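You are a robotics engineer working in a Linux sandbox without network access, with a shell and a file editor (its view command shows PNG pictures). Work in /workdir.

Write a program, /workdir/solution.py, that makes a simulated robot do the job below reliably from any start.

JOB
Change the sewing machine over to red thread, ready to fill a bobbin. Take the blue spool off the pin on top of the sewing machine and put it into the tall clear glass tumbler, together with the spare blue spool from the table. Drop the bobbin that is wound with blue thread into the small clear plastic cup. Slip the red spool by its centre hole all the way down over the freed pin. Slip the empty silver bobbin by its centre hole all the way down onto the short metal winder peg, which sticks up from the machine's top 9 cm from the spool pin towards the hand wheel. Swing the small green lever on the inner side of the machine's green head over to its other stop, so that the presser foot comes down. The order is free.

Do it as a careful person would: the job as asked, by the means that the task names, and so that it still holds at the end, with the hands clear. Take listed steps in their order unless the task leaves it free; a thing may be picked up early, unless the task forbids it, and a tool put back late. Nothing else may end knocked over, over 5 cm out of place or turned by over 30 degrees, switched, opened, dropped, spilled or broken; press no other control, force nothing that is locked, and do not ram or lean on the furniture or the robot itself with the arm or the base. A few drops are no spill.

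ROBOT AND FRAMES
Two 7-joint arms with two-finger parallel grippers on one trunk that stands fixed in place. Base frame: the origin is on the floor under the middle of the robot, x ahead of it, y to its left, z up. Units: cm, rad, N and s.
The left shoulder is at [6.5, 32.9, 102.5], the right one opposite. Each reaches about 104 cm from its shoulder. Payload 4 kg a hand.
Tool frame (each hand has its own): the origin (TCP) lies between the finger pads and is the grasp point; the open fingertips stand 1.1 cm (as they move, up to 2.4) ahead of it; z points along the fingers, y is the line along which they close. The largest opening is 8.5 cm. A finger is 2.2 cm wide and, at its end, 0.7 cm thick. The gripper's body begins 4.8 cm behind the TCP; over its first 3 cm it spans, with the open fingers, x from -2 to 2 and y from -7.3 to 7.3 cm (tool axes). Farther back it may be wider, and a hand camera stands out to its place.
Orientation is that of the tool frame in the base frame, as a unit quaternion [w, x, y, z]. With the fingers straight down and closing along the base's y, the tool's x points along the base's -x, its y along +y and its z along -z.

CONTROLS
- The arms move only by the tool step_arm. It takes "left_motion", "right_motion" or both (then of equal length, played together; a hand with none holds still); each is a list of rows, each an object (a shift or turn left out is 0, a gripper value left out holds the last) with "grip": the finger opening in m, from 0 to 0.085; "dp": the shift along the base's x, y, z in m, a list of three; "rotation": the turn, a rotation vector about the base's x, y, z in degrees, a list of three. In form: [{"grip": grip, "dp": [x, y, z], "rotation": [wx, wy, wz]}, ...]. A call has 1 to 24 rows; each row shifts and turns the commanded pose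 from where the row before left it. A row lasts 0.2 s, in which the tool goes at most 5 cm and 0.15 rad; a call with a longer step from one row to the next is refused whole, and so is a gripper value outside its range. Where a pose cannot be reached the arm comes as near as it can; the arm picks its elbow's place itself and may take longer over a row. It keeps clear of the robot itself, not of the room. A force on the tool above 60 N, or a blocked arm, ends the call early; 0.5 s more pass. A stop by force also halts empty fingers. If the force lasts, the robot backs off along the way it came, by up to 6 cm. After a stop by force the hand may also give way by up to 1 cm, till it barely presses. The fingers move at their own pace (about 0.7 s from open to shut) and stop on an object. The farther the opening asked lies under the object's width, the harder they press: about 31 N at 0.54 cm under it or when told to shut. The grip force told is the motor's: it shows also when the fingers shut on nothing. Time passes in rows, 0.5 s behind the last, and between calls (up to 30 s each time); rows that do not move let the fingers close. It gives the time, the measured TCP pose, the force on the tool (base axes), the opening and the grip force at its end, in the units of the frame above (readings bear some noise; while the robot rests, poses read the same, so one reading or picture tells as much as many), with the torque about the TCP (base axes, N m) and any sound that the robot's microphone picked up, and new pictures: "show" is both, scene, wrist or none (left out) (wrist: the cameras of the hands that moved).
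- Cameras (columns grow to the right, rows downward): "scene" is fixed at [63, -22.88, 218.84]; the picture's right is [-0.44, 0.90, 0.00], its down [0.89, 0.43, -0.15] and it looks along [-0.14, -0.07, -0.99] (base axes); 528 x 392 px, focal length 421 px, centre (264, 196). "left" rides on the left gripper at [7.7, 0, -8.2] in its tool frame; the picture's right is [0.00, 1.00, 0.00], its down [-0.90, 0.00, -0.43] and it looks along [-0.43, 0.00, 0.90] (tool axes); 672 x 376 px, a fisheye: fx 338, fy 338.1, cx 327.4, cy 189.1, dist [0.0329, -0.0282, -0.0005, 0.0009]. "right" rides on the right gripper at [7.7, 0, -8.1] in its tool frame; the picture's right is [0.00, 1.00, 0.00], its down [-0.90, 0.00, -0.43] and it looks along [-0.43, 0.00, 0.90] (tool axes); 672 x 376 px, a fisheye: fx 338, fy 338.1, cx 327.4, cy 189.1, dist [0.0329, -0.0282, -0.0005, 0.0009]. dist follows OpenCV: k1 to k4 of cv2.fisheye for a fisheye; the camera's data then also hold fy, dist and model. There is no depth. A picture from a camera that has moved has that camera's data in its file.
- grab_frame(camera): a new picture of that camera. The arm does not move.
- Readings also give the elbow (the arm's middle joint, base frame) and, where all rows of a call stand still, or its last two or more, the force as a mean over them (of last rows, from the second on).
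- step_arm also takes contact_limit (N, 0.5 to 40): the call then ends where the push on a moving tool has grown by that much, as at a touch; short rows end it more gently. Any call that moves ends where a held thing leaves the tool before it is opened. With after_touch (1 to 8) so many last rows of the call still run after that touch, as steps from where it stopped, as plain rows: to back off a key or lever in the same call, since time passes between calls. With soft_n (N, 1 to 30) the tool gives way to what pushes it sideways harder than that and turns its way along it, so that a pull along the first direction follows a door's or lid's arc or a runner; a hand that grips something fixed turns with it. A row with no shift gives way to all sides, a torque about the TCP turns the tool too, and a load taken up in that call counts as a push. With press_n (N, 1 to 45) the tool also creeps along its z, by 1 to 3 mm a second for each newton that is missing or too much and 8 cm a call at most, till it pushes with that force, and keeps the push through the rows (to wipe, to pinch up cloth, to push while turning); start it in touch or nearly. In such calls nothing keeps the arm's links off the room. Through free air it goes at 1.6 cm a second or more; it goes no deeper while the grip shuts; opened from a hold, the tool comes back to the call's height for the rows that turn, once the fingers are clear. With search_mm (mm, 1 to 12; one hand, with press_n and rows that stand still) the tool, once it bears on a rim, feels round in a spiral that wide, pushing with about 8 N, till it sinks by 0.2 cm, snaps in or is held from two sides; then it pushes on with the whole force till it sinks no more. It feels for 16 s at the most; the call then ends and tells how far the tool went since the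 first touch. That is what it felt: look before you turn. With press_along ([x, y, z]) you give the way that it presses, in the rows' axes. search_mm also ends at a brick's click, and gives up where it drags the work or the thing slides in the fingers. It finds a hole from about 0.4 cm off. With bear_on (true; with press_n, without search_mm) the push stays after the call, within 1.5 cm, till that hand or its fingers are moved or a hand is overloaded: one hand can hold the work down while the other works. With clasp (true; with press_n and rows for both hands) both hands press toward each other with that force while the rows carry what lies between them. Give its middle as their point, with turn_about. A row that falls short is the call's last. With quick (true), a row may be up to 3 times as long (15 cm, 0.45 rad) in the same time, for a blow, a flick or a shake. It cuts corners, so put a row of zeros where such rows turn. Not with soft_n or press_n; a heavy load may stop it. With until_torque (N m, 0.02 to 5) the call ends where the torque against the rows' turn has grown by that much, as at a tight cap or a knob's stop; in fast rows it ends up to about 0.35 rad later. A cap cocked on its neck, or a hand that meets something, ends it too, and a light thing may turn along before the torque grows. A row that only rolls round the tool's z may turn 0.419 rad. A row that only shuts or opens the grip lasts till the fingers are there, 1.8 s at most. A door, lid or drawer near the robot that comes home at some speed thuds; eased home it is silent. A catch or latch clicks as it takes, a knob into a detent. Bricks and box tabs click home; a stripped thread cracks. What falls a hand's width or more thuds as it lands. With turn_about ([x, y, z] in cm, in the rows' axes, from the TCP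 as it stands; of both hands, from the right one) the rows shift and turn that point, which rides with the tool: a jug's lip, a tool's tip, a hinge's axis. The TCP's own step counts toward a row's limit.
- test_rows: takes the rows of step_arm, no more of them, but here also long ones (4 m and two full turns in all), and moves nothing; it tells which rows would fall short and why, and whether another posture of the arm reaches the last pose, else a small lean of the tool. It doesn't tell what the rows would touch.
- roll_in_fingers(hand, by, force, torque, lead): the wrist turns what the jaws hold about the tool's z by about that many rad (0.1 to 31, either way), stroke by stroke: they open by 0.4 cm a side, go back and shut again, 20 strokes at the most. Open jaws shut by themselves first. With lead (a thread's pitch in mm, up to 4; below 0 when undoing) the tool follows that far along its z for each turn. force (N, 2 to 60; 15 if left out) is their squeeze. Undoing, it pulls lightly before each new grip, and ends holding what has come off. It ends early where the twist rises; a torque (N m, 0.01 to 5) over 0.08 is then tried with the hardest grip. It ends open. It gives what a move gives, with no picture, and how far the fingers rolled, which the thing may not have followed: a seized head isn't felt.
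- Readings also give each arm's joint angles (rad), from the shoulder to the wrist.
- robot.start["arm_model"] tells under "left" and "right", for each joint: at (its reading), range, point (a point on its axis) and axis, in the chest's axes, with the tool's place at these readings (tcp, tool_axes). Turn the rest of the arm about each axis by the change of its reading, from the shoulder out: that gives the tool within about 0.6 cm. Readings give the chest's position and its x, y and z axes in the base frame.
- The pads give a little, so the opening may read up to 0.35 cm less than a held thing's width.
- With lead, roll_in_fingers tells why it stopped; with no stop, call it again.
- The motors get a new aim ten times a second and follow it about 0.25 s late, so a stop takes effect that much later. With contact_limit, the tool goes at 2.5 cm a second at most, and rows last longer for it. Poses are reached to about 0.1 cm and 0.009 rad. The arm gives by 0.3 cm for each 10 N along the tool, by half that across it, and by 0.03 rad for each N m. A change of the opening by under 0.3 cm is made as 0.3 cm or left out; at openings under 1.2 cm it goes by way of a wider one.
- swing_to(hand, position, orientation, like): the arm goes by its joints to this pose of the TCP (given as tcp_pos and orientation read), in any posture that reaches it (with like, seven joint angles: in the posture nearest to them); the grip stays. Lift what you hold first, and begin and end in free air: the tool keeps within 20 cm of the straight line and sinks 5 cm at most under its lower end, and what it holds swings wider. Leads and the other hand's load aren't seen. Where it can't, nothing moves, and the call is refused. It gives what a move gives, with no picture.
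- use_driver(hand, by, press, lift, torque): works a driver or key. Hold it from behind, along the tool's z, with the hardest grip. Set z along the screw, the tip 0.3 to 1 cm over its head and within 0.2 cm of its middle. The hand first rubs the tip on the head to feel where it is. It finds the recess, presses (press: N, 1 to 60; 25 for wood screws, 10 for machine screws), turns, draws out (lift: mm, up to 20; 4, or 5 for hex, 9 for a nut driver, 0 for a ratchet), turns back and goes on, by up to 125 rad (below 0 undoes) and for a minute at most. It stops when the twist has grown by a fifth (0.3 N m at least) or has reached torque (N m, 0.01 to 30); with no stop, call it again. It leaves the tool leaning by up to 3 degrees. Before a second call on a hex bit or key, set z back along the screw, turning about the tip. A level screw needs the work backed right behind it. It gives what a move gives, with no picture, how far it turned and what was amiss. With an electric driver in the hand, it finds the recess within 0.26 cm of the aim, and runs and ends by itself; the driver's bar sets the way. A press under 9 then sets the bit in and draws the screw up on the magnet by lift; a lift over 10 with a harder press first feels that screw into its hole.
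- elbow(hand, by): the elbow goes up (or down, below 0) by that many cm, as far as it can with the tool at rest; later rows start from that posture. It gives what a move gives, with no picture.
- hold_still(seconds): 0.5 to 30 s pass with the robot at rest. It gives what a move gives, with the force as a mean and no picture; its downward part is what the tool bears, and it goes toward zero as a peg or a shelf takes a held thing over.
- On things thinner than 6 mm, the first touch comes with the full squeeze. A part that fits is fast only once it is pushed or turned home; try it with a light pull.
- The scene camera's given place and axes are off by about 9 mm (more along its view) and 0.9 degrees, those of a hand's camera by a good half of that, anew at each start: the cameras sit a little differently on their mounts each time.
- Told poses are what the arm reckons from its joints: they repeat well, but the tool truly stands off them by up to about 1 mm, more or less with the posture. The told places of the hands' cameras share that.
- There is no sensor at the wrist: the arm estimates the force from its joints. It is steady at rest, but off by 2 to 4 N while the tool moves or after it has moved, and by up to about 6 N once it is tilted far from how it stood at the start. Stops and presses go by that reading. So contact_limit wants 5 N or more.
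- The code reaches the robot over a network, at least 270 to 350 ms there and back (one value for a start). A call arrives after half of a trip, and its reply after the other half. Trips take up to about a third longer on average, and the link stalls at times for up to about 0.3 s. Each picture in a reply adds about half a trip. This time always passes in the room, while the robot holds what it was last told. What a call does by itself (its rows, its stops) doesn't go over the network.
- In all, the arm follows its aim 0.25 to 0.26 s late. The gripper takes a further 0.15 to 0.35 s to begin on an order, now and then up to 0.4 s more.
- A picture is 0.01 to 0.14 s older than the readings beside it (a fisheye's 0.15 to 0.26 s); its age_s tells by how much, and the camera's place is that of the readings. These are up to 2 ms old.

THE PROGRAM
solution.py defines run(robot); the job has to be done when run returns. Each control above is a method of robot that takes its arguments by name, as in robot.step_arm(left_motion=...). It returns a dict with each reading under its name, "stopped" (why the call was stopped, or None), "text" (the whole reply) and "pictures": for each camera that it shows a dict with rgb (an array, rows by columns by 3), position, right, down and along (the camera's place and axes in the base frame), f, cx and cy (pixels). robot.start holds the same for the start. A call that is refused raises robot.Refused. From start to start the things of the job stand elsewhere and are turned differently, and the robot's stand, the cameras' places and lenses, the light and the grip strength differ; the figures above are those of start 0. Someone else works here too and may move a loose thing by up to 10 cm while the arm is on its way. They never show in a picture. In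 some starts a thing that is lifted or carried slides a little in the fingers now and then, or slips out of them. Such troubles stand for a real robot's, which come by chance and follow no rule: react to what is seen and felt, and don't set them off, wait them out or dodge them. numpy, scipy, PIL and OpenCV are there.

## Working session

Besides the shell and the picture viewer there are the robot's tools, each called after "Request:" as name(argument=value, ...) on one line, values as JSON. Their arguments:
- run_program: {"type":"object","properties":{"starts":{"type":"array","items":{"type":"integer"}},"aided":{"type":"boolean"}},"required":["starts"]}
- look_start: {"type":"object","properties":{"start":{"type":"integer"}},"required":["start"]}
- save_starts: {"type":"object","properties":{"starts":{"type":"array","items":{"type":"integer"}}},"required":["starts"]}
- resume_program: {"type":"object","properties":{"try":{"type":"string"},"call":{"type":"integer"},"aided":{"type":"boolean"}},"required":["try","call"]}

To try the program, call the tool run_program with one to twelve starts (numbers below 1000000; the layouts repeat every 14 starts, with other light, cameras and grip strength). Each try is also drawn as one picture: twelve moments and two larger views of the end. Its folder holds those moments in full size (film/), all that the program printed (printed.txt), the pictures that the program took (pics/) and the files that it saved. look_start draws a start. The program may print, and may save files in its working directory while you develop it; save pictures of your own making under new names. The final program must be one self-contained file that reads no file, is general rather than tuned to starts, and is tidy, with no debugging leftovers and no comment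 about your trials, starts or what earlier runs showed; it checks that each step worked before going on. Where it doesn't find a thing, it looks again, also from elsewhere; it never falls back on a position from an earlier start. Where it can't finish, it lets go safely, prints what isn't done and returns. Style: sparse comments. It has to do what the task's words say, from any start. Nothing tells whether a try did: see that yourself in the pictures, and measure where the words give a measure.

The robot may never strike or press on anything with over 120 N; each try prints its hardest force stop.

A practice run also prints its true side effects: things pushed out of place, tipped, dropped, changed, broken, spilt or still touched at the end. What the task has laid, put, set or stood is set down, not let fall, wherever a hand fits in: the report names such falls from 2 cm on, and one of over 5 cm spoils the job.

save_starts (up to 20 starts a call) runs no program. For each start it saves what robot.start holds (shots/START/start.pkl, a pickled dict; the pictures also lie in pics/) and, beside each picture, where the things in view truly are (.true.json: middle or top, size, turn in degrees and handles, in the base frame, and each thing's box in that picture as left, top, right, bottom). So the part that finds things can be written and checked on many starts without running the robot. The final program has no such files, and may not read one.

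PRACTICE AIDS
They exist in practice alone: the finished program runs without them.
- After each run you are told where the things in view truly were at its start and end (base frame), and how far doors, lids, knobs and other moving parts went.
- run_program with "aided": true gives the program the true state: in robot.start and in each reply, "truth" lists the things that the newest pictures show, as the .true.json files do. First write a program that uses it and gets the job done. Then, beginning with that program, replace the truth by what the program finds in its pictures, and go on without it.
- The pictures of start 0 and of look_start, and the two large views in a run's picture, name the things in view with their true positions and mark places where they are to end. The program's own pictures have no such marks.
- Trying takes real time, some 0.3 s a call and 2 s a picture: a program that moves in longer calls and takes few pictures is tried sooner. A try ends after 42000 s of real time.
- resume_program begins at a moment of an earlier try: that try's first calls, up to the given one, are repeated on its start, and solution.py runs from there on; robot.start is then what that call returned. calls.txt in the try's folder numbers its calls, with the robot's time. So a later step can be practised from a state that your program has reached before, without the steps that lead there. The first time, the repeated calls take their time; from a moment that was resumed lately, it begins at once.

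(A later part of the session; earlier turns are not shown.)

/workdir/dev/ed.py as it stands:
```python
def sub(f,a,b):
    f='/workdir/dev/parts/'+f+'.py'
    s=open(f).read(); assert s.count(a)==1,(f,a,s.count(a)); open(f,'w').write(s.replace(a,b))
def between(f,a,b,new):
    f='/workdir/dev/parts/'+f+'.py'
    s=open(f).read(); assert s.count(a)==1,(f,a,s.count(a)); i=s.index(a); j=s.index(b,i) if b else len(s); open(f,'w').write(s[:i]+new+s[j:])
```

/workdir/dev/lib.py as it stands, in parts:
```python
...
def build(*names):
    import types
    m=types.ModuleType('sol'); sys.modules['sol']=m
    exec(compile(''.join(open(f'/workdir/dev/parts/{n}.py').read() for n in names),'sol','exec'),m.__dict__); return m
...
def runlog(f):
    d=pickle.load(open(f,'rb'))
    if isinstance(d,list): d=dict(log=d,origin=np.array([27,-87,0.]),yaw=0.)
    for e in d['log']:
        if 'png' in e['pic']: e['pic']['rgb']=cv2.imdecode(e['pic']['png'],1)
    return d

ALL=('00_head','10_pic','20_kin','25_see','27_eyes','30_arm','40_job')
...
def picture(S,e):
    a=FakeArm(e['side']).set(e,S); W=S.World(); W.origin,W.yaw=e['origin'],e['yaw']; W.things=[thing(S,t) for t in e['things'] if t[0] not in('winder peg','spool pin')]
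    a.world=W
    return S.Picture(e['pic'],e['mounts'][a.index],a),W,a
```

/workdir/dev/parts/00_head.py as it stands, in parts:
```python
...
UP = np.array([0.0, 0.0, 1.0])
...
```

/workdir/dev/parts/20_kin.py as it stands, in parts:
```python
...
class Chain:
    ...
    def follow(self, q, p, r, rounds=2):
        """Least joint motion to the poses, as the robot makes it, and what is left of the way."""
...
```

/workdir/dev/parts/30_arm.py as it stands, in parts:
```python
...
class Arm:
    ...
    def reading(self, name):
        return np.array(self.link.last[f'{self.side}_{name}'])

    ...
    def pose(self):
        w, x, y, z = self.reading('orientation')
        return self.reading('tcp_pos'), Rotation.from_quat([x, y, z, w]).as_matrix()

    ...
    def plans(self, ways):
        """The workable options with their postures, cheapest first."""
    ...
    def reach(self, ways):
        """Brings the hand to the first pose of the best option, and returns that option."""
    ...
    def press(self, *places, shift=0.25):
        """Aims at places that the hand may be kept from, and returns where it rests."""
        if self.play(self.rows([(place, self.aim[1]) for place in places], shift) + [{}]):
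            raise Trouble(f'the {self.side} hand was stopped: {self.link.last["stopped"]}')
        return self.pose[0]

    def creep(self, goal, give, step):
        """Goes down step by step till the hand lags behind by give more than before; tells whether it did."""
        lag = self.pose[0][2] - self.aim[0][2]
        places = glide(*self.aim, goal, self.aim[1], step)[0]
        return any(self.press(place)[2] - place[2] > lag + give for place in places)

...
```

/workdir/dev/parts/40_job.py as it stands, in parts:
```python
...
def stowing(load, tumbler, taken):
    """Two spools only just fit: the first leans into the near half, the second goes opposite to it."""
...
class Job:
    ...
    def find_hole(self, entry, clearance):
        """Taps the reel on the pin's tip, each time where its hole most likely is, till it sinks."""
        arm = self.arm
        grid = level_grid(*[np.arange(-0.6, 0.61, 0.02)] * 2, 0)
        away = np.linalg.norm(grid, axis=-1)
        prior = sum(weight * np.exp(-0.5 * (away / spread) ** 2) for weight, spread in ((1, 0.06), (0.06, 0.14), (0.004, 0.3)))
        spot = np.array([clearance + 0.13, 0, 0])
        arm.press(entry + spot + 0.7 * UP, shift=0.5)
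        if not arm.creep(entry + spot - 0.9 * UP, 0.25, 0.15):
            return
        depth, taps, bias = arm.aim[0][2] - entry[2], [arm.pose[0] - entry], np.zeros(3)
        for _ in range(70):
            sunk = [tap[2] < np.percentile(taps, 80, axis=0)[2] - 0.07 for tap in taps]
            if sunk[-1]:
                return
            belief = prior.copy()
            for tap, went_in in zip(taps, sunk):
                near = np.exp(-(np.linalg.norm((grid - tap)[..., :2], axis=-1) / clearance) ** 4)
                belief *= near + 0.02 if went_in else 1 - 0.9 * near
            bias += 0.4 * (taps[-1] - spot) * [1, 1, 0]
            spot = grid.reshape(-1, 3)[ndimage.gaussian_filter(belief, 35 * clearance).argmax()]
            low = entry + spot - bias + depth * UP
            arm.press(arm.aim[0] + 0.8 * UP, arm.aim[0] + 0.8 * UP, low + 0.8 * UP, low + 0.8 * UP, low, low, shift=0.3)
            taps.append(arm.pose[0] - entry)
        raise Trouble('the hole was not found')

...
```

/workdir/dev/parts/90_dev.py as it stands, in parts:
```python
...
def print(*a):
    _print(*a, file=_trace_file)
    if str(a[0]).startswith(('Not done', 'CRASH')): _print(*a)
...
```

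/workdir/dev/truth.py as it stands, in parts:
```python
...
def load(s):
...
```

```bash
cd /workdir/dev; cat > p3.py <<'E'
from ed import *
sub('40_job',"""        if not arm.creep(entry + spot - 0.9 * UP, 0.25, 0.15):
            return
        depth, taps, bias = arm.aim[0][2] - entry[2], [arm.pose[0] - entry], np.zeros(3)
        for _ in range(70):
""","""        firm = arm.reading('wrist_force')[2] + 6
        if not arm.creep(entry + spot - 0.9 * UP, 0.25, 0.15):
            return
        low, high = arm.aim[0][2], arm.pose[0][2] + 0.5
        taps, bias = [arm.pose[0] - entry], np.zeros(3)
        for _ in range(40):
""")
sub('40_job',"""            low = entry + spot - bias + depth * UP
            arm.press(arm.aim[0] + 0.8 * UP, arm.aim[0] + 0.8 * UP, low + 0.8 * UP, low + 0.8 * UP, low, low, shift=0.3)
""","""            if arm.reading('wrist_force')[2] < firm:
                low = max(low - 0.06, high - 1.15)
            here, there = arm.aim[0][:2], (entry + spot - bias)[:2]
            arm.press(*np.repeat([np.r_[here, high], np.r_[there, high], np.r_[there, low]], 2, 0), shift=0.3)
""")
E
python3 p3.py; cd ../runs; sed -n 100,160p 032_start64/trace.txt | cut -c1-150 | uniq; sed -n 160,168p 032_start61/trace.txt | cut -c1-150
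```

```text
    count_spools (1, array([ 1.24,  0.6 , -0.  ])) cpu0.1
    verify True cpu3.7
stow blue spool t 316.9
    choose ([('r', 12), ('r', 2), ('r', 21), ('r', 28), ('r', 35), ('r', 44)], ('right', 21)) cpu0.9
pick blue spool right tilt21 t 316.9
    reach right az -71 q [-1.12  0.44  0.92  0.83  2.56 -1.69 -2.6 ] cpu0.6
  [46] t328 _pick.pick.approach r cpu0.5: blue_spool[0.03 0.01] winder_peg[ 0.01 -0.02] yaw 0.6
  [47] t331 _pick.pick.approach r cpu0.6: blue_spool[0.03 0.  ] yaw 0.6
    feel False left [-0.06 -0.02 -0.  ] cpu0.0
    load[48] [-0.05  0.01  3.75] pitch 21.0 change [0.01 0.01 0.01] 0.0 op 3.04 err [-0.02 -0.05  0.1 ] tilt 1 believed 0
   REFUSED it found no way there; nothing moved
Trouble: no clear way leads there
recover t 352.8
set_down [30. 32. 80.] t 354.2
    reach right az 14 q [-0.32  0.32  0.76  1.87  2.46 -1.04 -1.48] cpu0.3
    load[49] [-0.2   0.01  3.69] pitch 21.0 change [-0.15  0.01 -0.06] 0.0 op 2.88 err [-0.   -0.02  0.17] tilt 2 believed 0
  [49] t359 recover.set_down.approach r cpu0.6: cup[ 0.07 -0.  ] blue_bobbin[0.08 0.  ] yaw 0.6
    load[50] [-0.26  0.08  3.67] pitch 21.0 change [-0.06  0.07 -0.02] -0.0 op 2.88 err [-0.01 -0.06  0.2 ] tilt 2 believed 0
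  [50] t362 recover.set_down.approach r cpu0.7: cup[ 0.09 -0.01] blue_bobbin[ 0.08 -0.  ] yaw 0.6
    creep True left [ 0.01 -0.1   1.17] lag [ 0.01 -0.1   0.27] F [ 0.6 -0.2  7. ] cpu0.0
    let_go (array([ 41.77, -59.77,  80.17]), 4.07) cpu0.0
stow blue spool t 374.9
    choose ([('r', 12), ('r', 2), ('r', 21), ('r', 28), ('r', 35), ('r', 44)], ('right', 12)) cpu0.8
pick blue spool right tilt12 t 374.9
    reach right az 19 q [-0.26  0.39  0.79  1.8   2.59 -1.08 -1.52] cpu0.3
  [51] t378 _pick.pick.approach r cpu0.6: cup[0.07 0.02] blue_bobbin[0.08 0.02] blue_spool[0.08 0.02] yaw 0.6
  [52] t381 _pick.pick.approach r cpu0.5: cup[ 0.09 -0.  ] blue_bobbin[0.09 0.01] blue_spool[ 0.09 -0.01] yaw 0.6
    feel False left [ 0.03 -0.05  0.04] cpu0.0
    load[53] [0.26 0.01 3.84] pitch 12.0 change [0.02 0.01 0.  ] 0.0 op 2.97 err [0.07 0.01 0.06] tilt 0 believed 0
   REFUSED it found no way there; nothing moved
Trouble: no clear way leads there
recover t 399.0
set_down [30. 32. 80.] t 402.1
    reach right az -1 q [-0.08  0.35  0.91  1.82  2.62 -1.03 -1.95] cpu0.3
    load[54] [0.28 0.   3.84] pitch 12.0 change [ 0.02 -0.01  0.  ] 0.0 op 2.97 err [0.05 0.01 0.02] tilt 0 believed 0
  [54] t405 recover.set_down.approach r cpu0.7: cup[0.1  0.02] blue_bobbin[0.09 0.  ] yaw 0.6
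    load[55] [ 0.23 -0.01  3.83] pitch 12.0 change [-0.05 -0.02 -0.01] 0.0 op 2.97 err [ 0.05  0.01 -0.02] tilt 0 believed 0
  [55] t408 recover.set_down.approach r cpu0.8: blue_bobbin[0.08 0.01] yaw 0.6
    creep True left [ 0.04 -0.04  1.02] lag [ 0.05 -0.04  0.34] F [-0.6  1.2 10.7] cpu0.0
    let_go (array([ 41.76, -59.7 ,  80.02]), 4.07) cpu0.0
mount_spool t 421.9
    choose ([('r', 45)], ('right', 45)) cpu0.2
pick red spool right tilt45 t 421.9
    reach right az 14 q [-1.77  0.58  0.5   1.8   2.48 -1.59 -0.33] cpu0.4
  [56] t433 _pick.pick.approach r cpu0.7: red_spool[0.06 0.04] empty_bobbin[0.09 0.03] yaw 0.6
  [57] t437 _pick.pick.approach r cpu0.7: red_spool[0.04 0.  ] empty_bobbin[0.09 0.02] yaw 0.6
    feel False left [ 0.01 -0.03  0.01] cpu0.0
  [62] t452 _pick.pick.approach r cpu0.6: blue_bobbin[-0.02  0.03] empty_bobbin[0.05 0.03] red_spool[-0.06  0.02] yaw 0.1
    feel False left [ 0.02  0.03 -0.03] cpu0.0
    load[63] [-1.3   0.01  2.3 ] pitch 68.0 change [-0.    0.01 -0.01] 0.0 op 3.08 err [-0.04  0.04  0.03] tilt 90 believed 90
set_down [-2. 22. 80.] t 460.8
   REFUSED it found no way there; nothing moved
   REFUSED it found no way there; nothing moved
    reach right az -0 q [-0.56  0.71  0.37  1.94  1.7  -1.47 -0.51] cpu0.5
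    load[64] [-1.34  0.05  2.2 ] pitch 68.0 change [-0.04  0.05 -0.1 ] 0.0 op 3.04 err [ 0.   -0.02 -0.06] tilt 4 believed 0
  [64] t471 shift_aside.set_down.approach r cpu0.4: tumbler[-0.09  0.01] blue_bobbin[-0.02  0.04] empty_bobbin[0.04 0.06] yaw 0.1
```

```bash
cd /workdir/dev; head -20 c4.py; cat > e9.py <<'E'
from lib import *
S=build(*ALL)
L=runlog('../runs/032_start64/log.pkl')['log']; e=L[53]
st=pickle.load(open('../shots/8/start.pkl','rb'))
class R:
    start=st
    class Refused(Exception): pass
    def swing_to(s,**k): print('swing',np.array(k['position']),np.array(k['like'])); s.k=k; raise s.Refused('x')
job=S.Job(R()); P,W,a=picture(S,e); job.world.origin,job.world.yaw,job.world.things=W.origin,W.yaw,W.things
arm=job.arms[1]; arm.load=a.load
p,r=e['pose']; p=p+[0,0,11]
q,_=arm.chain.follow(np.array([[-0.26,0.39,0.79,1.8,2.59,-1.08,-1.52]]),p[None],r[None],10)
x,y,z,w=S.Rotation.from_matrix(r).as_quat()
job.link.last={**st,'right_joint angles':q[0],'right_tcp_pos':p,'right_orientation':[w,x,y,z],'right_opening':2.97}; arm.aim=(p,r)
print('from',p,q[0]); print(arm.chain.low,arm.chain.high)
tum=[t for t in W.things if t.kind.name=='tumbler'][0]
ways=S.stowing(arm.load,tum,np.array([1.24,0.6,0]))
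pl=arm.plans(ways); print(len(pl)); 
for k,x in enumerate(pl):
    if k<3 or x.posture[5]<0: print(k,round(x.cost,1),x.posture)
    if k>30: break
try: arm.reach(ways)
except S.Trouble as t: print(t)
E
python3 e9.py; grep -n "^2[0-2][0-9] 3[89]\|^1[0-9][0-9] 3[89]" ../runs/032_start64/calls.txt | cut -d: -f2 | tr '\n' ';'
```

```text
from plan import *
from functools import partial
S=build(*ALL)
def trial(J,log=False):
    W=J.world; out=[]
    def can(th,grasps,placing):
        able,best=J.choose(th,grasps,placing)
        if best: J.arm=best[0]; return f'{best[0].side[0]}{np.degrees(best[1].tilt):.0f}'
        if not able: return 'NOPLACE'
        for spot in J.free_spots(able[0][0]):
            if np.isfinite(able[0][0].effort(S.picking(W,S.standing_on(th.kind,spot),able[0][1]))):
                b=J.choose(th,S.firm_grasps(th.kind,(45,25,35,15,5,58,51,66)),partial(S.setting_down,spot=spot))[1]
                if b: return f'shift({b[0].side[0]}{np.degrees(b[1].tilt):.0f}>{able[0][0].side[0]})'
        return 'NOPICK'
    out.append(can(J.spare,S.tip_grasps(-0.65,S.FIRST_LEAN),lambda l:S.stowing(l,J.tumbler,None))); W.forget(J.spare)
    a=J.arm or J.arms[1]; taken=-1.5*S.unit((J.tumbler.centre-a.chain.shoulder)*[1,1,0])
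    out.append(can(J.used,S.tip_grasps(0.65,0),lambda l:S.stowing(l,J.tumbler,taken))); W.forget(J.used)
    out.append(can(J.red,S.firm_grasps(S.RED_SPOOL,(45,30,15,56)),partial(S.threading,seat=J.pin,top=S.PIN_TOP))); W.place(J.red,S.standing_on(S.RED_SPOOL,J.pin.top))
    out.append(can(J.empty,S.firm_grasps(S.EMPTY_BOBBIN,(45,30,15,56)),partial(S.threading,seat=J.peg,top=S.PEG_TOP))); W.forget(J.empty)
    out.append(can(J.wound,S.firm_grasps(S.BLUE_BOBBIN,(25,10,35,45,50,54,58)),partial(S.dropping,cup=J.cup)))
from [ 40.98 -60.02  97.26] [-0.21  0.38  0.79  1.76  2.61 -1.1  -1.59]
[-3.05 -2.2  -3.05  0.03 -3.05 -2.04 -3.05] [3.05 2.2  3.05 2.53 3.05 2.04 3.05]
529
0 4.0 [-0.01  0.33  0.71  1.78 -0.02  1.2  -1.98]
1 4.0 [-0.54  0.29  0.    1.76  0.19  1.22 -2.22]
2 4.2 [ 0.07  0.3   0.77  1.82 -0.01  1.16 -1.86]
8 4.3 [ 0.38  0.78  1.66  1.79  2.56 -1.42  1.83]
13 4.5 [ 0.33  0.79  1.63  1.75  2.55 -1.46  1.7 ]
15 4.6 [ 0.35  0.96  1.84  1.79  2.42 -1.57  2.01]
20 4.7 [ 0.44  0.78  1.7   1.83  2.56 -1.39  1.97]
21 4.7 [ 0.3   0.96  1.81  1.75  2.41 -1.61  1.88]
29 4.9 [ 0.4   0.95  1.87  1.83  2.42 -1.54  2.15]
swing [ 36.2  -56.4  107.26] [-0.04  0.12  0.88  1.7   2.84 -1.3  -1.8 ]
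swing [ 55.09 -79.79 112.37] [-0.38  0.33  0.4   1.76  1.4   0.06 -1.9 ]
swing [ 53.06 -80.2  114.43] [-0.07  0.34  0.78  1.79  1.3   0.03 -1.73]
swing [ 36.2  -56.4  107.26] [-0.04  0.12  0.88  1.7   2.84 -1.3  -1.8 ]
swing [ 36.2  -56.4  107.26] [-0.04  0.12  0.88  1.7   2.84 -1.3  -1.8 ]
swing [ 55.23 -78.55 112.17] [-0.37  0.32  0.4   1.78  1.41  0.04 -1.85]
swing [ 36.2  -56.4  107.26] [-0.04  0.12  0.88  1.7   2.84 -1.3  -1.8 ]
swing [ 54.82 -81.06 112.57] [-0.39  0.35  0.4   1.74  1.39  0.07 -1.96]
no clear way leads there
142 380.8 s step_arm;143 381.2 s grab_frame;144 384.5 s step_arm;145 385.9 s step_arm;146 386.3 s grab_frame;147 389.2 s step_arm;148 392.1 s swing_to;149 395.6 s swing_to;150 399.0 s swing_to;
```

```bash
cd /workdir/dev; cat mk.sh; wc -l parts/*; cat parts/00_head.py parts/20_kin.py
```

```text
#!/bin/bash
cd /workdir/dev/parts
cat 00_head.py 10_pic.py 20_kin.py 25_see.py 27_eyes.py 30_arm.py 40_job.py > /workdir/solution.py
for extra in "$@"; do cat $extra.py >> /workdir/solution.py; done
cd /workdir; python3 -c "import ast,sys;exec(compile(open('solution.py').read(),'s','exec'),{'__name__':'__main__'})" && wc -l solution.py
   115 parts/00_head.py
    57 parts/10_pic.py
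   228 parts/20_kin.py
   310 parts/25_see.py
   153 parts/27_eyes.py
   338 parts/30_arm.py
   599 parts/40_job.py
   109 parts/90_dev.py
    57 parts/base.py
    26 parts/ex1.py
    17 parts/t_ex.py
   306 parts/t_job.py
    35 parts/t_lie.py
    23 parts/t_slip.py
    15 parts/t_spin.py
    30 parts/t_tray.py
  2418 total
"""Change the sewing machine over to red thread. Lengths are in cm, angles in rad.

Places are given in the base frame, or in the machine frame: its origin is on the floor under the
spool pin, x runs toward the green head, y toward the operator and z up.
"""
from contextlib import suppress
from dataclasses import dataclass, field, replace
from functools import partial
from itertools import product

import cv2
import numpy as np
from scipy import ndimage
from scipy.optimize import least_squares
from scipy.spatial.transform import Rotation

rad = np.radians
UP = np.array([0.0, 0.0, 1.0])
AZIMUTHS = rad(np.arange(0, 360, 15))
CAMERA_PLACE = np.array([7.7, 0, -8.2])

TABLE_Z, TRAVEL_Z = 80.0, 90.0
TABLE_AREA = (-27, 62, 5, 41)
LEVELS = [(TABLE_Z, (-27, 62, -26, 41)), (87.5, (-16, 35, -7, 20)), (109.0, (-15, 23, -4, 9))]
OUT_OF_THE_WAY = [(-16, 20, 82), (6, 10, 89), (4, 2, 111), (42, 6, 82), (4, -16, 82)]
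TABLE_BOX = (-28, 125, -28, 40, 60, TABLE_Z)
MACHINE_BOXES = {
    'bed': (-16, 23.5, -6.5, 10.5, 80, 87.5),
    'tray': (8, 34, -7, 19, 86.4, 87.5),
    'front leg': (31.7, 33.3, 16.8, 18.4, 80, 87),
    'back leg': (31.7, 33.3, -6.4, -4.8, 80, 87),
    'column': (-16, -3.5, -5.5, 9.7, 80, 108.6),
    'arm': (-14, 22, -3, 7.3, 101, 109),
    'head': (13.6, 23, -3.5, 8.4, 95, 108.6),
    'wheel': (-19, -16, -2.7, 6.7, 97.8, 107.2),
    'controls': (-13.5, -7, 9, 12.3, 88.5, 101.5),
    'button': (17.5, 20.5, 8, 9.8, 97, 100),
    'slider': (-6, -4.4, 4.2, 5.8, 109, 110.5),
    'post': (-11.5, -10.5, 1.5, 2.5, 109, 110.3),
    'guide': (16, 17.3, -0.6, 0.6, 109, 110.6),
    'lever': (12, 13.1, 5.5, 11.3, 94, 99.4),
    'pin': (-0.3, 0.3, -0.3, 0.3, 109, 113.5),
    'peg': (-8.8, -8.2, 1.7, 2.3, 109, 111.3),
}
ROOM_BOXES = [TABLE_BOX, (-200, 200, -60, -27, 0, 300), (-20, 200, -60, -21, 124, 300),
              (-26, -14, -28, -5, 80, 105), (72, 125, -28, 40, 80, 125), (-23, -21, 31, 33, 80, 82.2)]
ROBOT_BOXES = [(-11, 16, -47, 47, 0, 75), (-10, -2, -4, 4, 0, 250)]
TRAY_FRONT, TRAY_EDGE, TRAY_UNDERSIDE = 19.0, 87.0, 86.5
TRAY_HUE = np.array([-0.19, 0, -0.11])
PIN_FOOT, PIN_TOP = np.array([0, 0, 109.1]), 113.5
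PEG_FOOT, PEG_TOP = np.array([-8.5, 2, 109.4]), 111.25
SLIDER_TOP = np.array([-5.2, 4.9, 110.4])
LEVER_PIVOT, LEVER_LENGTH, LEVER_RADIUS = np.array([12.55, 6, 97]), 5.25, 0.45
LEVER_UP, LEVER_DOWN = rad(20.5), rad(-29.5)


@dataclass(frozen=True)
class Kind:
    """A round thing. Reels have a hole and a core between two flanges; a vessel's rim shows dark or bright."""
    name: str
    radius: float
    height: float
    least_fit: float
    hole: float = 0.0
    core: float = 0.0
    flange: float = 0.0
    rim: float = 0.0
    rim_shade: int = 0


RED_SPOOL = Kind('red spool', 1.55, 5.0, 0.5, hole=0.38, core=1.36, flange=0.2)
BLUE_SPOOL = replace(RED_SPOOL, name='blue spool')
BLUE_BOBBIN = Kind('blue bobbin', 1.05, 1.15, 0.5, hole=0.32, core=0.9, flange=0.1)
EMPTY_BOBBIN = replace(BLUE_BOBBIN, name='empty bobbin', core=0.42)
TUMBLER = Kind('tumbler', 4.0, 9.2, 0.4, rim=3.82, rim_shade=-1)
CUP = Kind('cup', 3.0, 5.2, 0.5, rim=2.9, rim_shade=1)
FELT = Kind('spool pin', 1.75, 0.1, 0.5)
WINDER = Kind('winder peg', 0.85, 0.4, 0.4, flange=0.4)
TUMBLER_FLOOR, TUMBLER_INSIDE = 81.2, ([81.5, 89.2], [3.17, 3.63])
FIRST_LEAN = rad(8)


class Trouble(Exception):
    """A step did not work."""


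class NoWay(Trouble):
    """No clear way leads there."""


def unit(v):
    return v / (np.linalg.norm(v, axis=-1, keepdims=True) + 1e-12)


def heading(azimuth):
    return np.array([np.cos(azimuth), np.sin(azimuth), 0.0])


def azimuth_of(v):
    return np.arctan2(v[1], v[0])


def turn(vector):
    return Rotation.from_rotvec(vector).as_matrix()


def turn_between(a, b):
    return Rotation.from_matrix(b @ np.swapaxes(a, -1, -2)).as_rotvec()


def tool_axes(azimuth, tilt):
    """Fingers tilted from straight down toward the azimuth, with the camera on top."""
    x = np.cos(tilt) * heading(azimuth) + np.sin(tilt) * UP
    z = np.sin(tilt) * heading(azimuth) - np.cos(tilt) * UP
    return np.column_stack([x, np.cross(z, x), z])


# ---------------------------------------------------------------- shapes and kinematics

PAD_SPHERES = 16


def finger_reach(opening):
    """How far the fingertips stand ahead of the TCP."""
    return np.sqrt(5.75 ** 2 - (opening / 2 - 0.57) ** 2) - 3.3


def hand_spheres(opening):
    """The hand as rows of x, y, z, radius in the tool frame, the pads first; the radii include a margin."""
    y, tip = opening / 2, finger_reach(opening)
    half = [(x, y + 0.35, tip - back, 0.42) for x in (-0.75, 0.75) for back in (0.35, 1.3, 2.3)]
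    half += [(0, y + 0.9, tip - 1.3, 0.65), (0, y + 1.1, tip - 2.3, 0.8)]
    half += [(x, y + out, tip - back, 0.85) for x in (-0.7, 0.7) for out, back in ((0.8, 3.4), (1.6, 4.4))]
    knuckle = np.linspace([y + 2.5, tip - 5.3], [5.65 + 0.15 * y, -6.3 - 0.55 * y], 4)
    half += [(x, *place, 0.85) for x in (-0.7, 0.7) for place in knuckle]
    half += [(0, 4.3, -7.6, 2.0)] + [(x, y + 0.8, tip - 4.5, 0.8) for x in (-1.35, 1.35)] + [(0, y / 2 + 1, -5, 2.4)]
    half += [(8.4, 1.8, -10.3, 2.8), (6.3, 2.3, -16.3, 3.2)]
    middle = [(0, 0, -9.5, 4.6), (-3.8, 0, -10.6, 3.2)] + [(0, 0, z, 5.3) for z in (-14, -19, -25)]
    pads = np.array(half[:8])
    return np.vstack([pads, pads * [1, -1, 1, 1], half[8:], np.array(half[8:]) * [1, -1, 1, 1], middle])


def finger_edges(opening):
    """Points on the outer edges of one finger, in the tool frame."""
    y, tip = opening / 2, finger_reach(opening)
    back = np.arange(0, 8, 0.1)
    edges = [(np.interp(back, [3.8, 3.9], [1.1, 1.35]), np.interp(back, [3.8, 4.7], [0.72, 3])),
             (np.interp(back, [3.8, 3.9], [0.75, 1.35]), np.interp(back, [0.5, 0.6, 3.9, 4.7], [0.72, 1.42, 1.42, 3]))]
    return np.vstack([np.column_stack([sign * x, y + out, tip - back]) for x, out in edges for sign in (-1, 1)])


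def box_gap(points, boxes):
    boxes = np.asarray(boxes, np.float32)
    gap = np.full(points.shape[:-1], np.inf, np.float32)
    x, y, z = np.moveaxis(points.astype(np.float32), -1, 0)
    for box in boxes:
        square = 0
        for v, low, high in zip((x, y, z), box[0::2], box[1::2]):
            square = square + np.maximum(np.maximum(low - v, v - high), 0) ** 2
        gap = np.minimum(gap, square)
    return np.sqrt(gap)


def segment_gap(points, a, b):
    along = np.clip(np.sum((points - a) * (b - a), -1) / np.sum((b - a) ** 2, -1), 0, 1)
    return np.linalg.norm(points - a - along[..., None] * (b - a), axis=-1)


def glide(p0, r0, p1, r1, shift=4.0, angle=0.14):
    """Poses along straight moves, the first left out; a leading batch axis stays in front."""
    spin = turn_between(r0, r1)
    n = int(np.ceil(max(np.linalg.norm(p1 - p0, axis=-1).max() / shift,
                        np.linalg.norm(spin, axis=-1).max() / angle, 1)))
    shares = np.arange(1, n + 1) / n
    return (np.stack([p0 + s * (p1 - p0) for s in shares], -2),
            np.stack([turn(s * spin) @ r0 for s in shares], -3))


class Chain:
    """Kinematics of one arm, for many postures at once."""

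    def __init__(self, model, chest):
        self.low, self.high = np.array(model['range']).T
        self.points, self.axes = np.array(model['point']) + chest, unit(np.array(model['axis']))
        self.tcp = np.array(model['tcp']) + chest
        self.tool = Rotation.from_matrix(np.array(model['tool_axes']).T).as_matrix()
        stretched = self.forward(-np.array([model['at']]))
        self.tcp, self.tool, self.points, self.axes = (part[0] for part in stretched)
        self.shoulder = self.points[1]

    def forward(self, q):
        """TCP, tool axes, joint points and joint axes."""
        r, t = np.tile(np.eye(3), (len(q), 1, 1)), np.zeros((len(q), 3))
        points, axes = [], []
        for point, axis, angle in zip(self.points, self.axes, q.T):
            points.append(r @ point + t)
            axes.append(r @ axis)
            k = np.cross(np.eye(3), axis)
            r = r @ (np.eye(3) + np.sin(angle)[:, None, None] * k + (1 - np.cos(angle))[:, None, None] * (k @ k))
            t = points[-1] - r @ point
        return r @ self.tcp + t, r @ self.tool, np.stack(points, 1), np.stack(axes, 1)

    def follow(self, q, p, r, rounds=2):
        """Least joint motion to the poses, as the robot makes it, and what is left of the way."""
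        for _ in range(rounds):
            tcp, tool, points, axes = self.forward(q)
            error = np.hstack([(p - tcp) / 30, np.cross(tool, r, axis=-2).sum(-1) / 2])
            jac = np.concatenate([np.cross(axes, tcp[:, None] - points) / 30, axes], 2)
            gram = np.swapaxes(jac, 1, 2) @ jac + 1e-4 * np.eye(6)
            step = (jac @ np.linalg.solve(gram, error[..., None]))[..., 0]
            q = q + step / np.maximum(1, np.abs(step).max(1, keepdims=True) / 0.4)
        return q, np.linalg.norm(error, axis=1)

    def postures(self, p, r):
        """Postures with the elbow up for each pose, and the pose that each belongs to."""
        upper, fore = np.diff(self.points[[1, 3, 5], 2])
        swivels = rad(np.arange(-75, 76, 15))
        owner = np.repeat(np.arange(len(p)), len(swivels))
        swivel = np.tile(swivels, len(p))[:, None]
        line = p[owner] - (self.tcp[2] - self.points[5, 2]) * r[owner, :, 2] - self.shoulder
        span = np.linalg.norm(line, axis=1, keepdims=True)
        keep = (span[:, 0] > 26) & (span[:, 0] < upper + fore - 0.2)
        owner, swivel, line, span = owner[keep], swivel[keep], line[keep], span[keep]
        if not len(owner):
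            return np.zeros((0, 7)), owner
        along = (upper ** 2 - fore ** 2 + span ** 2) / (2 * span)
        side = unit(np.cross(UP, line))
        out = np.cos(swivel) * np.cross(unit(line), side) + np.sin(swivel) * side
        elbow = along * unit(line) + np.sqrt(upper ** 2 - along ** 2) * out
        a, b = unit(elbow), unit(line - elbow)
        hinge = unit(np.cross(a, b))
        top = Rotation.from_matrix(np.stack([np.cross(hinge, a), hinge, a], 2))
        low = np.stack([np.cross(hinge, b), hinge, b], 1)
        wrist = Rotation.from_matrix(low @ r[owner] @ self.tool.T)
        bend = np.arccos(np.sum(a * b, 1, keepdims=True))
        both = [[e, e * [1, -1, 1] + [np.pi, 0, np.pi]] for e in (top.as_euler('ZYZ'), wrist.as_euler('ZYZ'))]
        q = np.vstack([np.hstack([s, bend, w]) for s in both[0] for w in both[1]])
        q = (q * np.sign(self.axes.sum(1)) + np.pi) % (2 * np.pi) - np.pi
        owner = np.tile(owner, 4)
        keep = self.slack(q) > 0
        q, miss = self.follow(q[keep], p[owner[keep]], r[owner[keep]], 4)
        return q[miss < 0.01], owner[keep][miss < 0.01]

    def slack(self, q):
        """How far the joints stay from their ends and the elbow from being straight."""
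        return np.minimum(np.minimum(q - self.low, self.high - q).min(-1) - 0.08, q[..., 3] - 0.3)

    @staticmethod
    def link_spheres(points):
        shoulder, elbow, wrist = points[:, 1], points[:, 3], points[:, 5]
        centres = [shoulder + s * (elbow - shoulder) for s in np.linspace(0.2, 1, 6)]
        centres += [elbow + s * (wrist - elbow) for s in np.linspace(0.25, 1, 4)]
        return np.stack(centres, 1), np.array([7, 7, 7, 7, 7, 8.5, 6.5, 6.5, 6.5, 7])


@dataclass(eq=False)
class Thing:
    kind: Kind
    centre: np.ndarray = None
    axis: np.ndarray = field(default_factory=UP.copy)
    track: list = field(default_factory=list)

    @property
    def upright(self):
        return abs(self.axis[2]) > 0.9

    @property
    def least_fit(self):
        return self.kind.least_fit + 0.08 * (not self.upright)

    @property
    def top(self):
        return self.centre + self.axis * self.kind.height / 2

    @property
    def foot(self):
        return self.centre - self.axis * self.kind.height / 2

    def gap(self, points):
        along = (points - self.centre) @ self.axis
        across = np.linalg.norm(points - self.centre - along[..., None] * self.axis, axis=-1)
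        return np.hypot(np.maximum(np.abs(along) - self.kind.height / 2, 0), np.maximum(across - self.kind.radius, 0))

    def apart(self, other):
        return np.linalg.norm(self.centre - other.centre)

    def carried_by(self, p, r):
        return Thing(self.kind, p + r @ self.centre, r @ self.axis)

    def seen_from(self, p, r):
        return Thing(self.kind, (self.centre - p) @ r, self.axis @ r)


def standing_on(kind, foot):
    return Thing(kind, foot + kind.height / 2 * UP)


class World:
    """Where the machine and the loose things are believed to be; doubt is how far off the machine may be."""

    def __init__(self):
        self.origin, self.yaw, self.doubt, self.things = np.zeros(3), 0.0, 0.0, []

    @property
    def axes(self):
        return turn(self.yaw * UP)

    def to_base(self, points):
        return np.asarray(points, float) @ self.axes.T + self.origin

    def to_machine(self, points):
        return (points - self.origin) @ self.axes

    def align(self, pin, peg):
        self.origin = pin * [1, 1, 0]
        self.yaw = azimuth_of(peg - pin) - azimuth_of(PEG_FOOT)

    def forget(self, thing):
        self.things = [other for other in self.things if other is not thing]

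    def place(self, thing, found):
        self.forget(thing)
        self.things.append(thing)
        thing.centre, thing.axis, thing.track = found.centre, found.axis, []

    def gap(self, points, skip=()):
        boxes = ROOM_BOXES + [box for name, box in MACHINE_BOXES.items() if name not in skip]
        gap = box_gap(self.to_machine(points), boxes) - self.doubt
        low = points[..., 2] < 125
        near, rest = points[low], gap[low]
        for thing in self.things:
            if thing not in skip:
                rest = np.minimum(rest, thing.gap(near))
        gap[low] = rest
        return gap

    def off_tray(self, points):
        """How far the points lie from the tray, seen from above."""
        return box_gap(self.to_machine(points) * [1, 1, 0] + TRAY_EDGE * UP, [MACHINE_BOXES['tray']])

    def hides(self, point, eye, skip=()):
        line = point + unit(eye - point) * np.arange(1.5, np.linalg.norm(eye - point), 0.5)[:, None]
        return bool(np.any(self.gap(line, ('pin', 'peg', *skip)) + self.doubt <= 1e-3))
```

```bash
cd /workdir/dev; cat parts/30_arm.py
```

```text
# ---------------------------------------------------------------- moving the arms

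@dataclass(eq=False)
class Option:
    """One way to do a step: the hand's poses, of which the first lies in free air."""
    poses: list
    cost: float = 0.0

    def change_to(self, other):
        (p0, r0), (p1, r1) = self.poses[2], other.poses[2]
        return np.hypot(np.linalg.norm(p1 - p0), 4 * np.linalg.norm(turn_between(r0, r1)))


@dataclass
class Ways:
    """The options for a step, the fingers' opening in it, and what they may come close to."""
    options: list
    opening: float = None
    skip: tuple = ()


@dataclass
class Plan:
    option: Option
    posture: np.ndarray
    cost: float
    route: list = None


def raised(pose, by):
    return pose[0] + by * UP, pose[1]


def paths(options):
    """Positions and axes at short intervals along each option."""
    p, r = (np.array([[pose[k] for pose in option.poses] for option in options]) for k in (0, 1))
    legs = [glide(p[:, k], r[:, k], p[:, k + 1], r[:, k + 1], 3.0) for k in range(p.shape[1] - 1)]
    return [np.concatenate(part, 1) for part in zip((p[:, :1], r[:, :1]), *legs)]


class Link:
    """The robot, with its latest readings."""

    def __init__(self, robot):
        self.robot, self.last = robot, robot.start

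    def call(self, control, **arguments):
        try:
            self.last = getattr(self.robot, control)(**arguments)
        except self.robot.Refused as refusal:
            raise NoWay(str(refusal)) from refusal
        return self.last

    def frame(self, camera):
        return self.robot.grab_frame(camera=camera)['pictures'][camera]


class Arm:
    """Plans and makes one arm's moves, while the other arm rests in the posture it began in."""

    def __init__(self, link, world, index):
        self.link, self.world, self.index, self.side = link, world, index, ('left', 'right')[index]
        start = link.robot.start
        self.chain = Chain(start['arm_model'][self.side], np.array(start['chest position']))
        self.aim = self.rest_pose = self.pose
        self.rest = self.q
        self.other = self.load = None
        self.random = np.random.default_rng(0)

    def reading(self, name):
        return np.array(self.link.last[f'{self.side}_{name}'])

    @property
    def pose(self):
        w, x, y, z = self.reading('orientation')
        return self.reading('tcp_pos'), Rotation.from_quat([x, y, z, w]).as_matrix()

    @property
    def q(self):
        return self.reading('joint angles')

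    @property
    def opening(self):
        return float(self.reading('opening'))

    def hand_gap(self, p, r, spheres, skip=()):
        centres = p[..., None, :] + spheres[:, :3] @ np.swapaxes(r, -1, -2)
        return (self.world.gap(centres, skip) - spheres[:, 3]).min(-1)

    def travel_gap(self, p, r):
        """Clearance of hand and load from all that is known, and from whatever may stand on the table."""
        spheres = hand_spheres(self.opening)
        if self.load:
            kind = self.load.kind
            ends = [self.load.centre + s * max(kind.height / 2 - 1, 0) * self.load.axis for s in (-1, 1)]
            spheres = np.vstack([spheres, [(*end, kind.radius + 0.3) for end in ends]])
        lowest = (p[..., 2:] + r[..., 2, :] @ spheres[:, :3].T - spheres[:, 3]).min(-1)
        return np.minimum(self.hand_gap(p, r, spheres), lowest - TRAVEL_Z)

    def body_gap(self, q):
        """Clearance of the links from the room, and of links and hand from the robot itself."""
        p, r, points, _ = self.chain.forward(q)
        links, radii = Chain.link_spheres(points)
        gap = (self.world.gap(links) - radii).min(1)
        hand = p[:, None] + np.array([[0, 0, -4], [0, 0, -13], [0, 0, -22], [8, 0, -10]]) @ np.swapaxes(r, 1, 2)
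        body, radii = np.concatenate([links, hand], 1), np.r_[radii, 7.5, 6, 6, 7]
        gap = np.minimum(gap, (box_gap(body, ROBOT_BOXES) - radii).min(1))
        shoulder = self.chain.shoulder
        for end in (shoulder - 30 * UP, points[:, 3:4]):
            gap = np.minimum(gap, (segment_gap(body[:, -4:], shoulder, end) - radii[-4:] - 7).min(1))
        tcp, _, far, _ = self.other.chain.forward(self.other.rest[None])
        line = [far[0, 1] - 30 * UP, far[0, 1], far[0, 3], far[0, 5], tcp[0]]
        for a, b, radius in zip(line, line[1:], (7, 8, 8, 12)):
            gap = np.minimum(gap, (segment_gap(body, a, b) - radii - radius).min(1))
        return gap

    def rehearse(self, q, p, r):
        """Follows each row of poses from its posture: the cost (inf where it fails), the last postures."""
        q, worst = q.copy(), np.zeros(len(q))
        for k in range(p.shape[1]):
            live = np.isfinite(worst)
            if not live.any():
                break
            moved, miss = self.chain.follow(q[live], p[live, k], r[live, k], 3)
            slack, gap = self.chain.slack(moved), self.body_gap(moved)
            jump = np.abs(moved - q[live]).max(1)
            cost = 6 * np.maximum(0.35 - slack, 0) + 0.3 * np.maximum(5 - gap, 0) + 4 * np.maximum(jump - 0.25, 0)
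            cost[(miss > 0.01) | (slack < 0) | (gap < 0) | (jump > 0.6)] = np.inf
            worst[live], q[live] = np.maximum(worst[live], cost), moved
        return worst, q

    def travel_cost(self, q):
        way = np.abs(q - self.q)
        return 0.5 * way.max(-1) + 0.2 * way.sum(-1)

    def option_costs(self, ways, p, r):
        """What each option costs for the hand alone; inf where it would hit something."""
        spheres = hand_spheres(ways.opening or self.opening)
        gap = self.hand_gap(p, r, spheres, ways.skip).min(1)
        crowding = np.maximum(2 - self.hand_gap(p, r, spheres[PAD_SPHERES:], ways.skip).min(1), 0)
        return np.where(gap > -0.2, [option.cost for option in ways.options] + 0.8 * crowding - 25 * np.minimum(gap, 0), np.inf)

    def is_clear(self, ways, option):
        spheres = hand_spheres(ways.opening or self.opening)
        return self.hand_gap(*paths([option]), spheres, ways.skip).min() > -0.4

    def plans(self, ways):
        """The workable options with their postures, cheapest first."""
        if not ways.options:
            return []
        p, r = paths(ways.options)
        cost = self.option_costs(ways, p, r)
        free = np.flatnonzero(np.isfinite(cost))
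        q, owner = self.chain.postures(p[free, 0], r[free, 0])
        owner = free[owner]
        total = cost[owner] + self.travel_cost(q)
        best = np.argsort(total)[:600]
        q, owner = q[best], owner[best]
        total = total[best] + self.rehearse(q, p[owner], r[owner])[0] + 0.5
        return [Plan(ways.options[owner[k]], q[k], total[k]) for k in np.argsort(total) if np.isfinite(total[k])]

    def effort(self, ways):
        return min((plan.cost for plan in self.plans(ways)), default=np.inf)

    def routes_to(self, p1, r1):
        """Straight moves from here to a pose: direct, or over a raised level."""
        p0, r0 = self.aim
        yield [(p1, r1)]
        front = self.world.axes[:, 1]
        for level in (100, 108, 116, 124):
            a, b = (np.r_[p[:2], max(p[2], level)] for p in (p0, p1))
            if level > min(p0[2], p1[2]):
                yield [(a, r0), (b, r1), (p1, r1)]
                ahead = [p + front * max(24 - self.world.to_machine(p)[1], 0) for p in (a, b)]
                yield [(a, r0), (ahead[0], r0), (ahead[1], r1), (b, r1), (p1, r1)]

    def keeps_clear(self, p, r, goal, margin):
        """Whether the hand keeps the margin, which shrinks toward both ends of its way."""
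        here = min(self.travel_gap(*self.aim), 0) + np.linalg.norm(p - self.aim[0], axis=1) / 4
        there = np.linalg.norm(p - goal, axis=1) / 4
        return bool(np.all(self.travel_gap(p, r) > np.minimum(np.minimum(here, there), margin) - 0.2))

    def straight_plan(self, ways, option):
        """A plan that gets to the option by straight moves, if there is one."""
        p, r = paths([option])
        for route in self.routes_to(*option.poses[0]):
            stops = [self.aim] + route
            way = [np.concatenate(part) for part in zip(*(glide(*a, *b) for a, b in zip(stops, stops[1:])))]
            if self.keeps_clear(*way, p[0, 0], 1.7):
                strain, end = self.rehearse(self.q[None], way[0][None], way[1][None])
                cost = strain / 3 + self.rehearse(end, p, r)[0] + self.travel_cost(end)
                cost += self.option_costs(replace(ways, options=[option]), p, r)
                if np.isfinite(cost[0]):
                    return Plan(option, end[0], cost[0], route)
        return None

    def swing_is_clear(self, q0, q1, goal):
        shares = np.linspace(0, 1, int(np.abs(q1 - q0).max() / 0.05) + 2)[1:, None]
        q = q0 + shares * (q1 - q0)
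        return np.all(self.body_gap(q) > -0.3) and self.keeps_clear(*self.chain.forward(q)[:2], goal, 3.0)

    def joint_route(self, posture):
        """Postures that lead clear of everything to the given one, by as few detours as will do."""
        goal = self.chain.forward(posture[None])[0][0]
        if self.swing_is_clear(self.q, posture, goal):
            return [posture]
        ends = []
        for q in (self.q, posture):
            p, r = self.chain.forward(q[None])[:2]
            back = unit(np.r_[self.chain.shoulder[:2] - p[0, :2], 0])
            high, miss = self.chain.follow(q[None], p + 10 * UP + 6 * back, r, 8)
            good = miss[0] < 0.01 and self.chain.slack(high)[0] > 0 and self.swing_is_clear(q, high[0], goal)
            ends.append(high[0] if good else q)
        if self.swing_is_clear(*ends, goal):
            return ends + [posture]
        vias = ends[0] + self.random.uniform(0.2, 0.8, (600, 1)) * (ends[1] - ends[0])
        vias += self.random.normal(size=(600, 7)) * self.random.uniform(0.1, 0.8, (600, 1))
        good = (self.body_gap(vias) > 1) & (self.travel_gap(*self.chain.forward(vias)[:2]) > 4)
        vias = vias[good & (self.chain.slack(vias) > 0)]
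        length = sum(np.linalg.norm((vias - q) * [2, 2, 2, 2, 1, 1, 1], axis=1) for q in ends)
        for via in vias[np.argsort(length)][:120]:
            if self.swing_is_clear(ends[0], via, goal) and self.swing_is_clear(via, ends[1], goal):
                return [ends[0], via, ends[1], posture]
        return None

    def swing(self, posture, pose=None):
        start = self.q
        if pose is None and np.abs(posture - start).max() < 0.01:
            return
        p, r = self.chain.forward(start + np.linspace(0, 1, 21)[:, None] * (posture - start))[:2]
        stray = np.linalg.norm(p - np.linspace(p[0], p[-1], 21), axis=1).max()
        if stray > 12 or p[:, 2].min() < min(p[0, 2], p[-1, 2]) - 3:
            self.swing((start + posture) / 2)
            self.swing(posture, pose)
            return
        p, r = pose or (p[-1], r[-1])
        x, y, z, w = Rotation.from_matrix(r).as_quat().tolist()
        self.link.call('swing_to', hand=self.side, position=p.tolist(), orientation=[w, x, y, z], like=posture.tolist())
        self.aim = (p, r)
        self.check_arrival()

    def swing_round(self, posture, pose):
        route = self.joint_route(posture)
        if route is None:
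            raise NoWay('no clear way leads there')
        for q in route[:-1]:
            self.swing(q)
        self.swing(posture, pose)

    def reach(self, ways):
        """Brings the hand to the first pose of the best option, and returns that option."""
        plans = self.plans(ways)
        straight = [self.straight_plan(ways, option) for option in list(dict.fromkeys(p.option for p in plans))[:4]]
        setting_out = self.aim
        for plan in sorted(plans[:8] + [plan for plan in straight if plan], key=lambda plan: plan.cost):
            if plan.route and self.aim is setting_out:
                self.move(*plan.route)
                return plan.option
            with suppress(NoWay):
                self.swing_round(plan.posture, plan.option.poses[0])
                return plan.option
        raise NoWay('no clear way leads there')

    def back_off(self):
        """Leaves tight quarters, straight up or else backward."""
        p, r = self.aim
        for way in (UP, -r[:, 2]):
            path = p + np.arange(0, 25, 0.5)[:, None] * way
            free, gaps = self.travel_gap(path, r) > 1, self.hand_gap(path, r, hand_spheres(self.opening))
            end = np.argmax(free)
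            if free[end] and gaps[:end + 1].min() > min(gaps[0], 0) - 0.3:
                self.move((path[end], r), shift=1.5)
                return

    def park(self):
        self.back_off()
        try:
            self.swing_round(self.rest, self.rest_pose)
        except NoWay:
            self.reach(Ways([Option([(self.rest_pose[0], tool_axes(azimuth, 0))]) for azimuth in AZIMUTHS]))
            self.rest, self.rest_pose = self.q, self.aim

    def check_arrival(self):
        stopped = self.link.last['stopped']
        p, r = self.pose
        if stopped or np.linalg.norm(p - self.aim[0]) > 0.8 or np.linalg.norm(turn_between(r, self.aim[1])) > 0.06:
            self.aim = (p, r)
            raise Trouble(f'the {self.side} hand did not arrive: {stopped}')

    def rows(self, poses, shift):
        """Rows in the steps that the robot resolves, so that the aim stays its commanded pose."""
        rows = []
        for pose in poses:
            for p, r in zip(*glide(*self.aim, *pose, shift)):
                step = np.round(p - self.aim[0], 2)
                spin = np.round(np.degrees(turn_between(self.aim[1], r)), 2)
                self.aim = (self.aim[0] + step, turn(rad(spin)) @ self.aim[1])
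                rows.append({'dp': (step / 100).tolist(), 'rotation': spin.tolist()})
        return rows

    def play(self, rows, **limits):
        """Tells whether the rows were stopped; a load that is gone is a trouble."""
        stopped = any(self.link.call('step_arm', **{f'{self.side}_motion': rows[k:k + 24]}, **limits)['stopped']
                      for k in range(0, len(rows), 24))
        if stopped:
            self.aim = self.pose
        if self.load and self.opening < 1.4 * self.load.kind.radius:
            raise Trouble(f'the {self.load.kind.name} left the fingers')
        return stopped

    def move(self, *poses, shift=4.0):
        self.play(self.rows(poses, shift))
        self.check_arrival()

    def feel(self, *poses, limit=8.0):
        """A slow move that ends at a touch; tells whether there was one."""
        return self.play(self.rows(poses, 0.5), contact_limit=limit)

    def press(self, *places, shift=0.25):
        """Aims at places that the hand may be kept from, and returns where it rests."""
        if self.play(self.rows([(place, self.aim[1]) for place in places], shift) + [{}]):
            raise Trouble(f'the {self.side} hand was stopped: {self.link.last["stopped"]}')
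        return self.pose[0]

    def creep(self, goal, give, step):
        """Goes down step by step till the hand lags behind by give more than before; tells whether it did."""
        lag = self.pose[0][2] - self.aim[0][2]
        places = glide(*self.aim, goal, self.aim[1], step)[0]
        return any(self.press(place)[2] - place[2] > lag + give for place in places)

    def ease(self):
        """Stops pressing down."""
        self.press(np.r_[self.aim[0][:2], self.pose[0][2]], shift=0.5)

    def grip(self, opening):
        self.link.call('step_arm', **{f'{self.side}_motion': [{'grip': float(opening) / 100}]})
```

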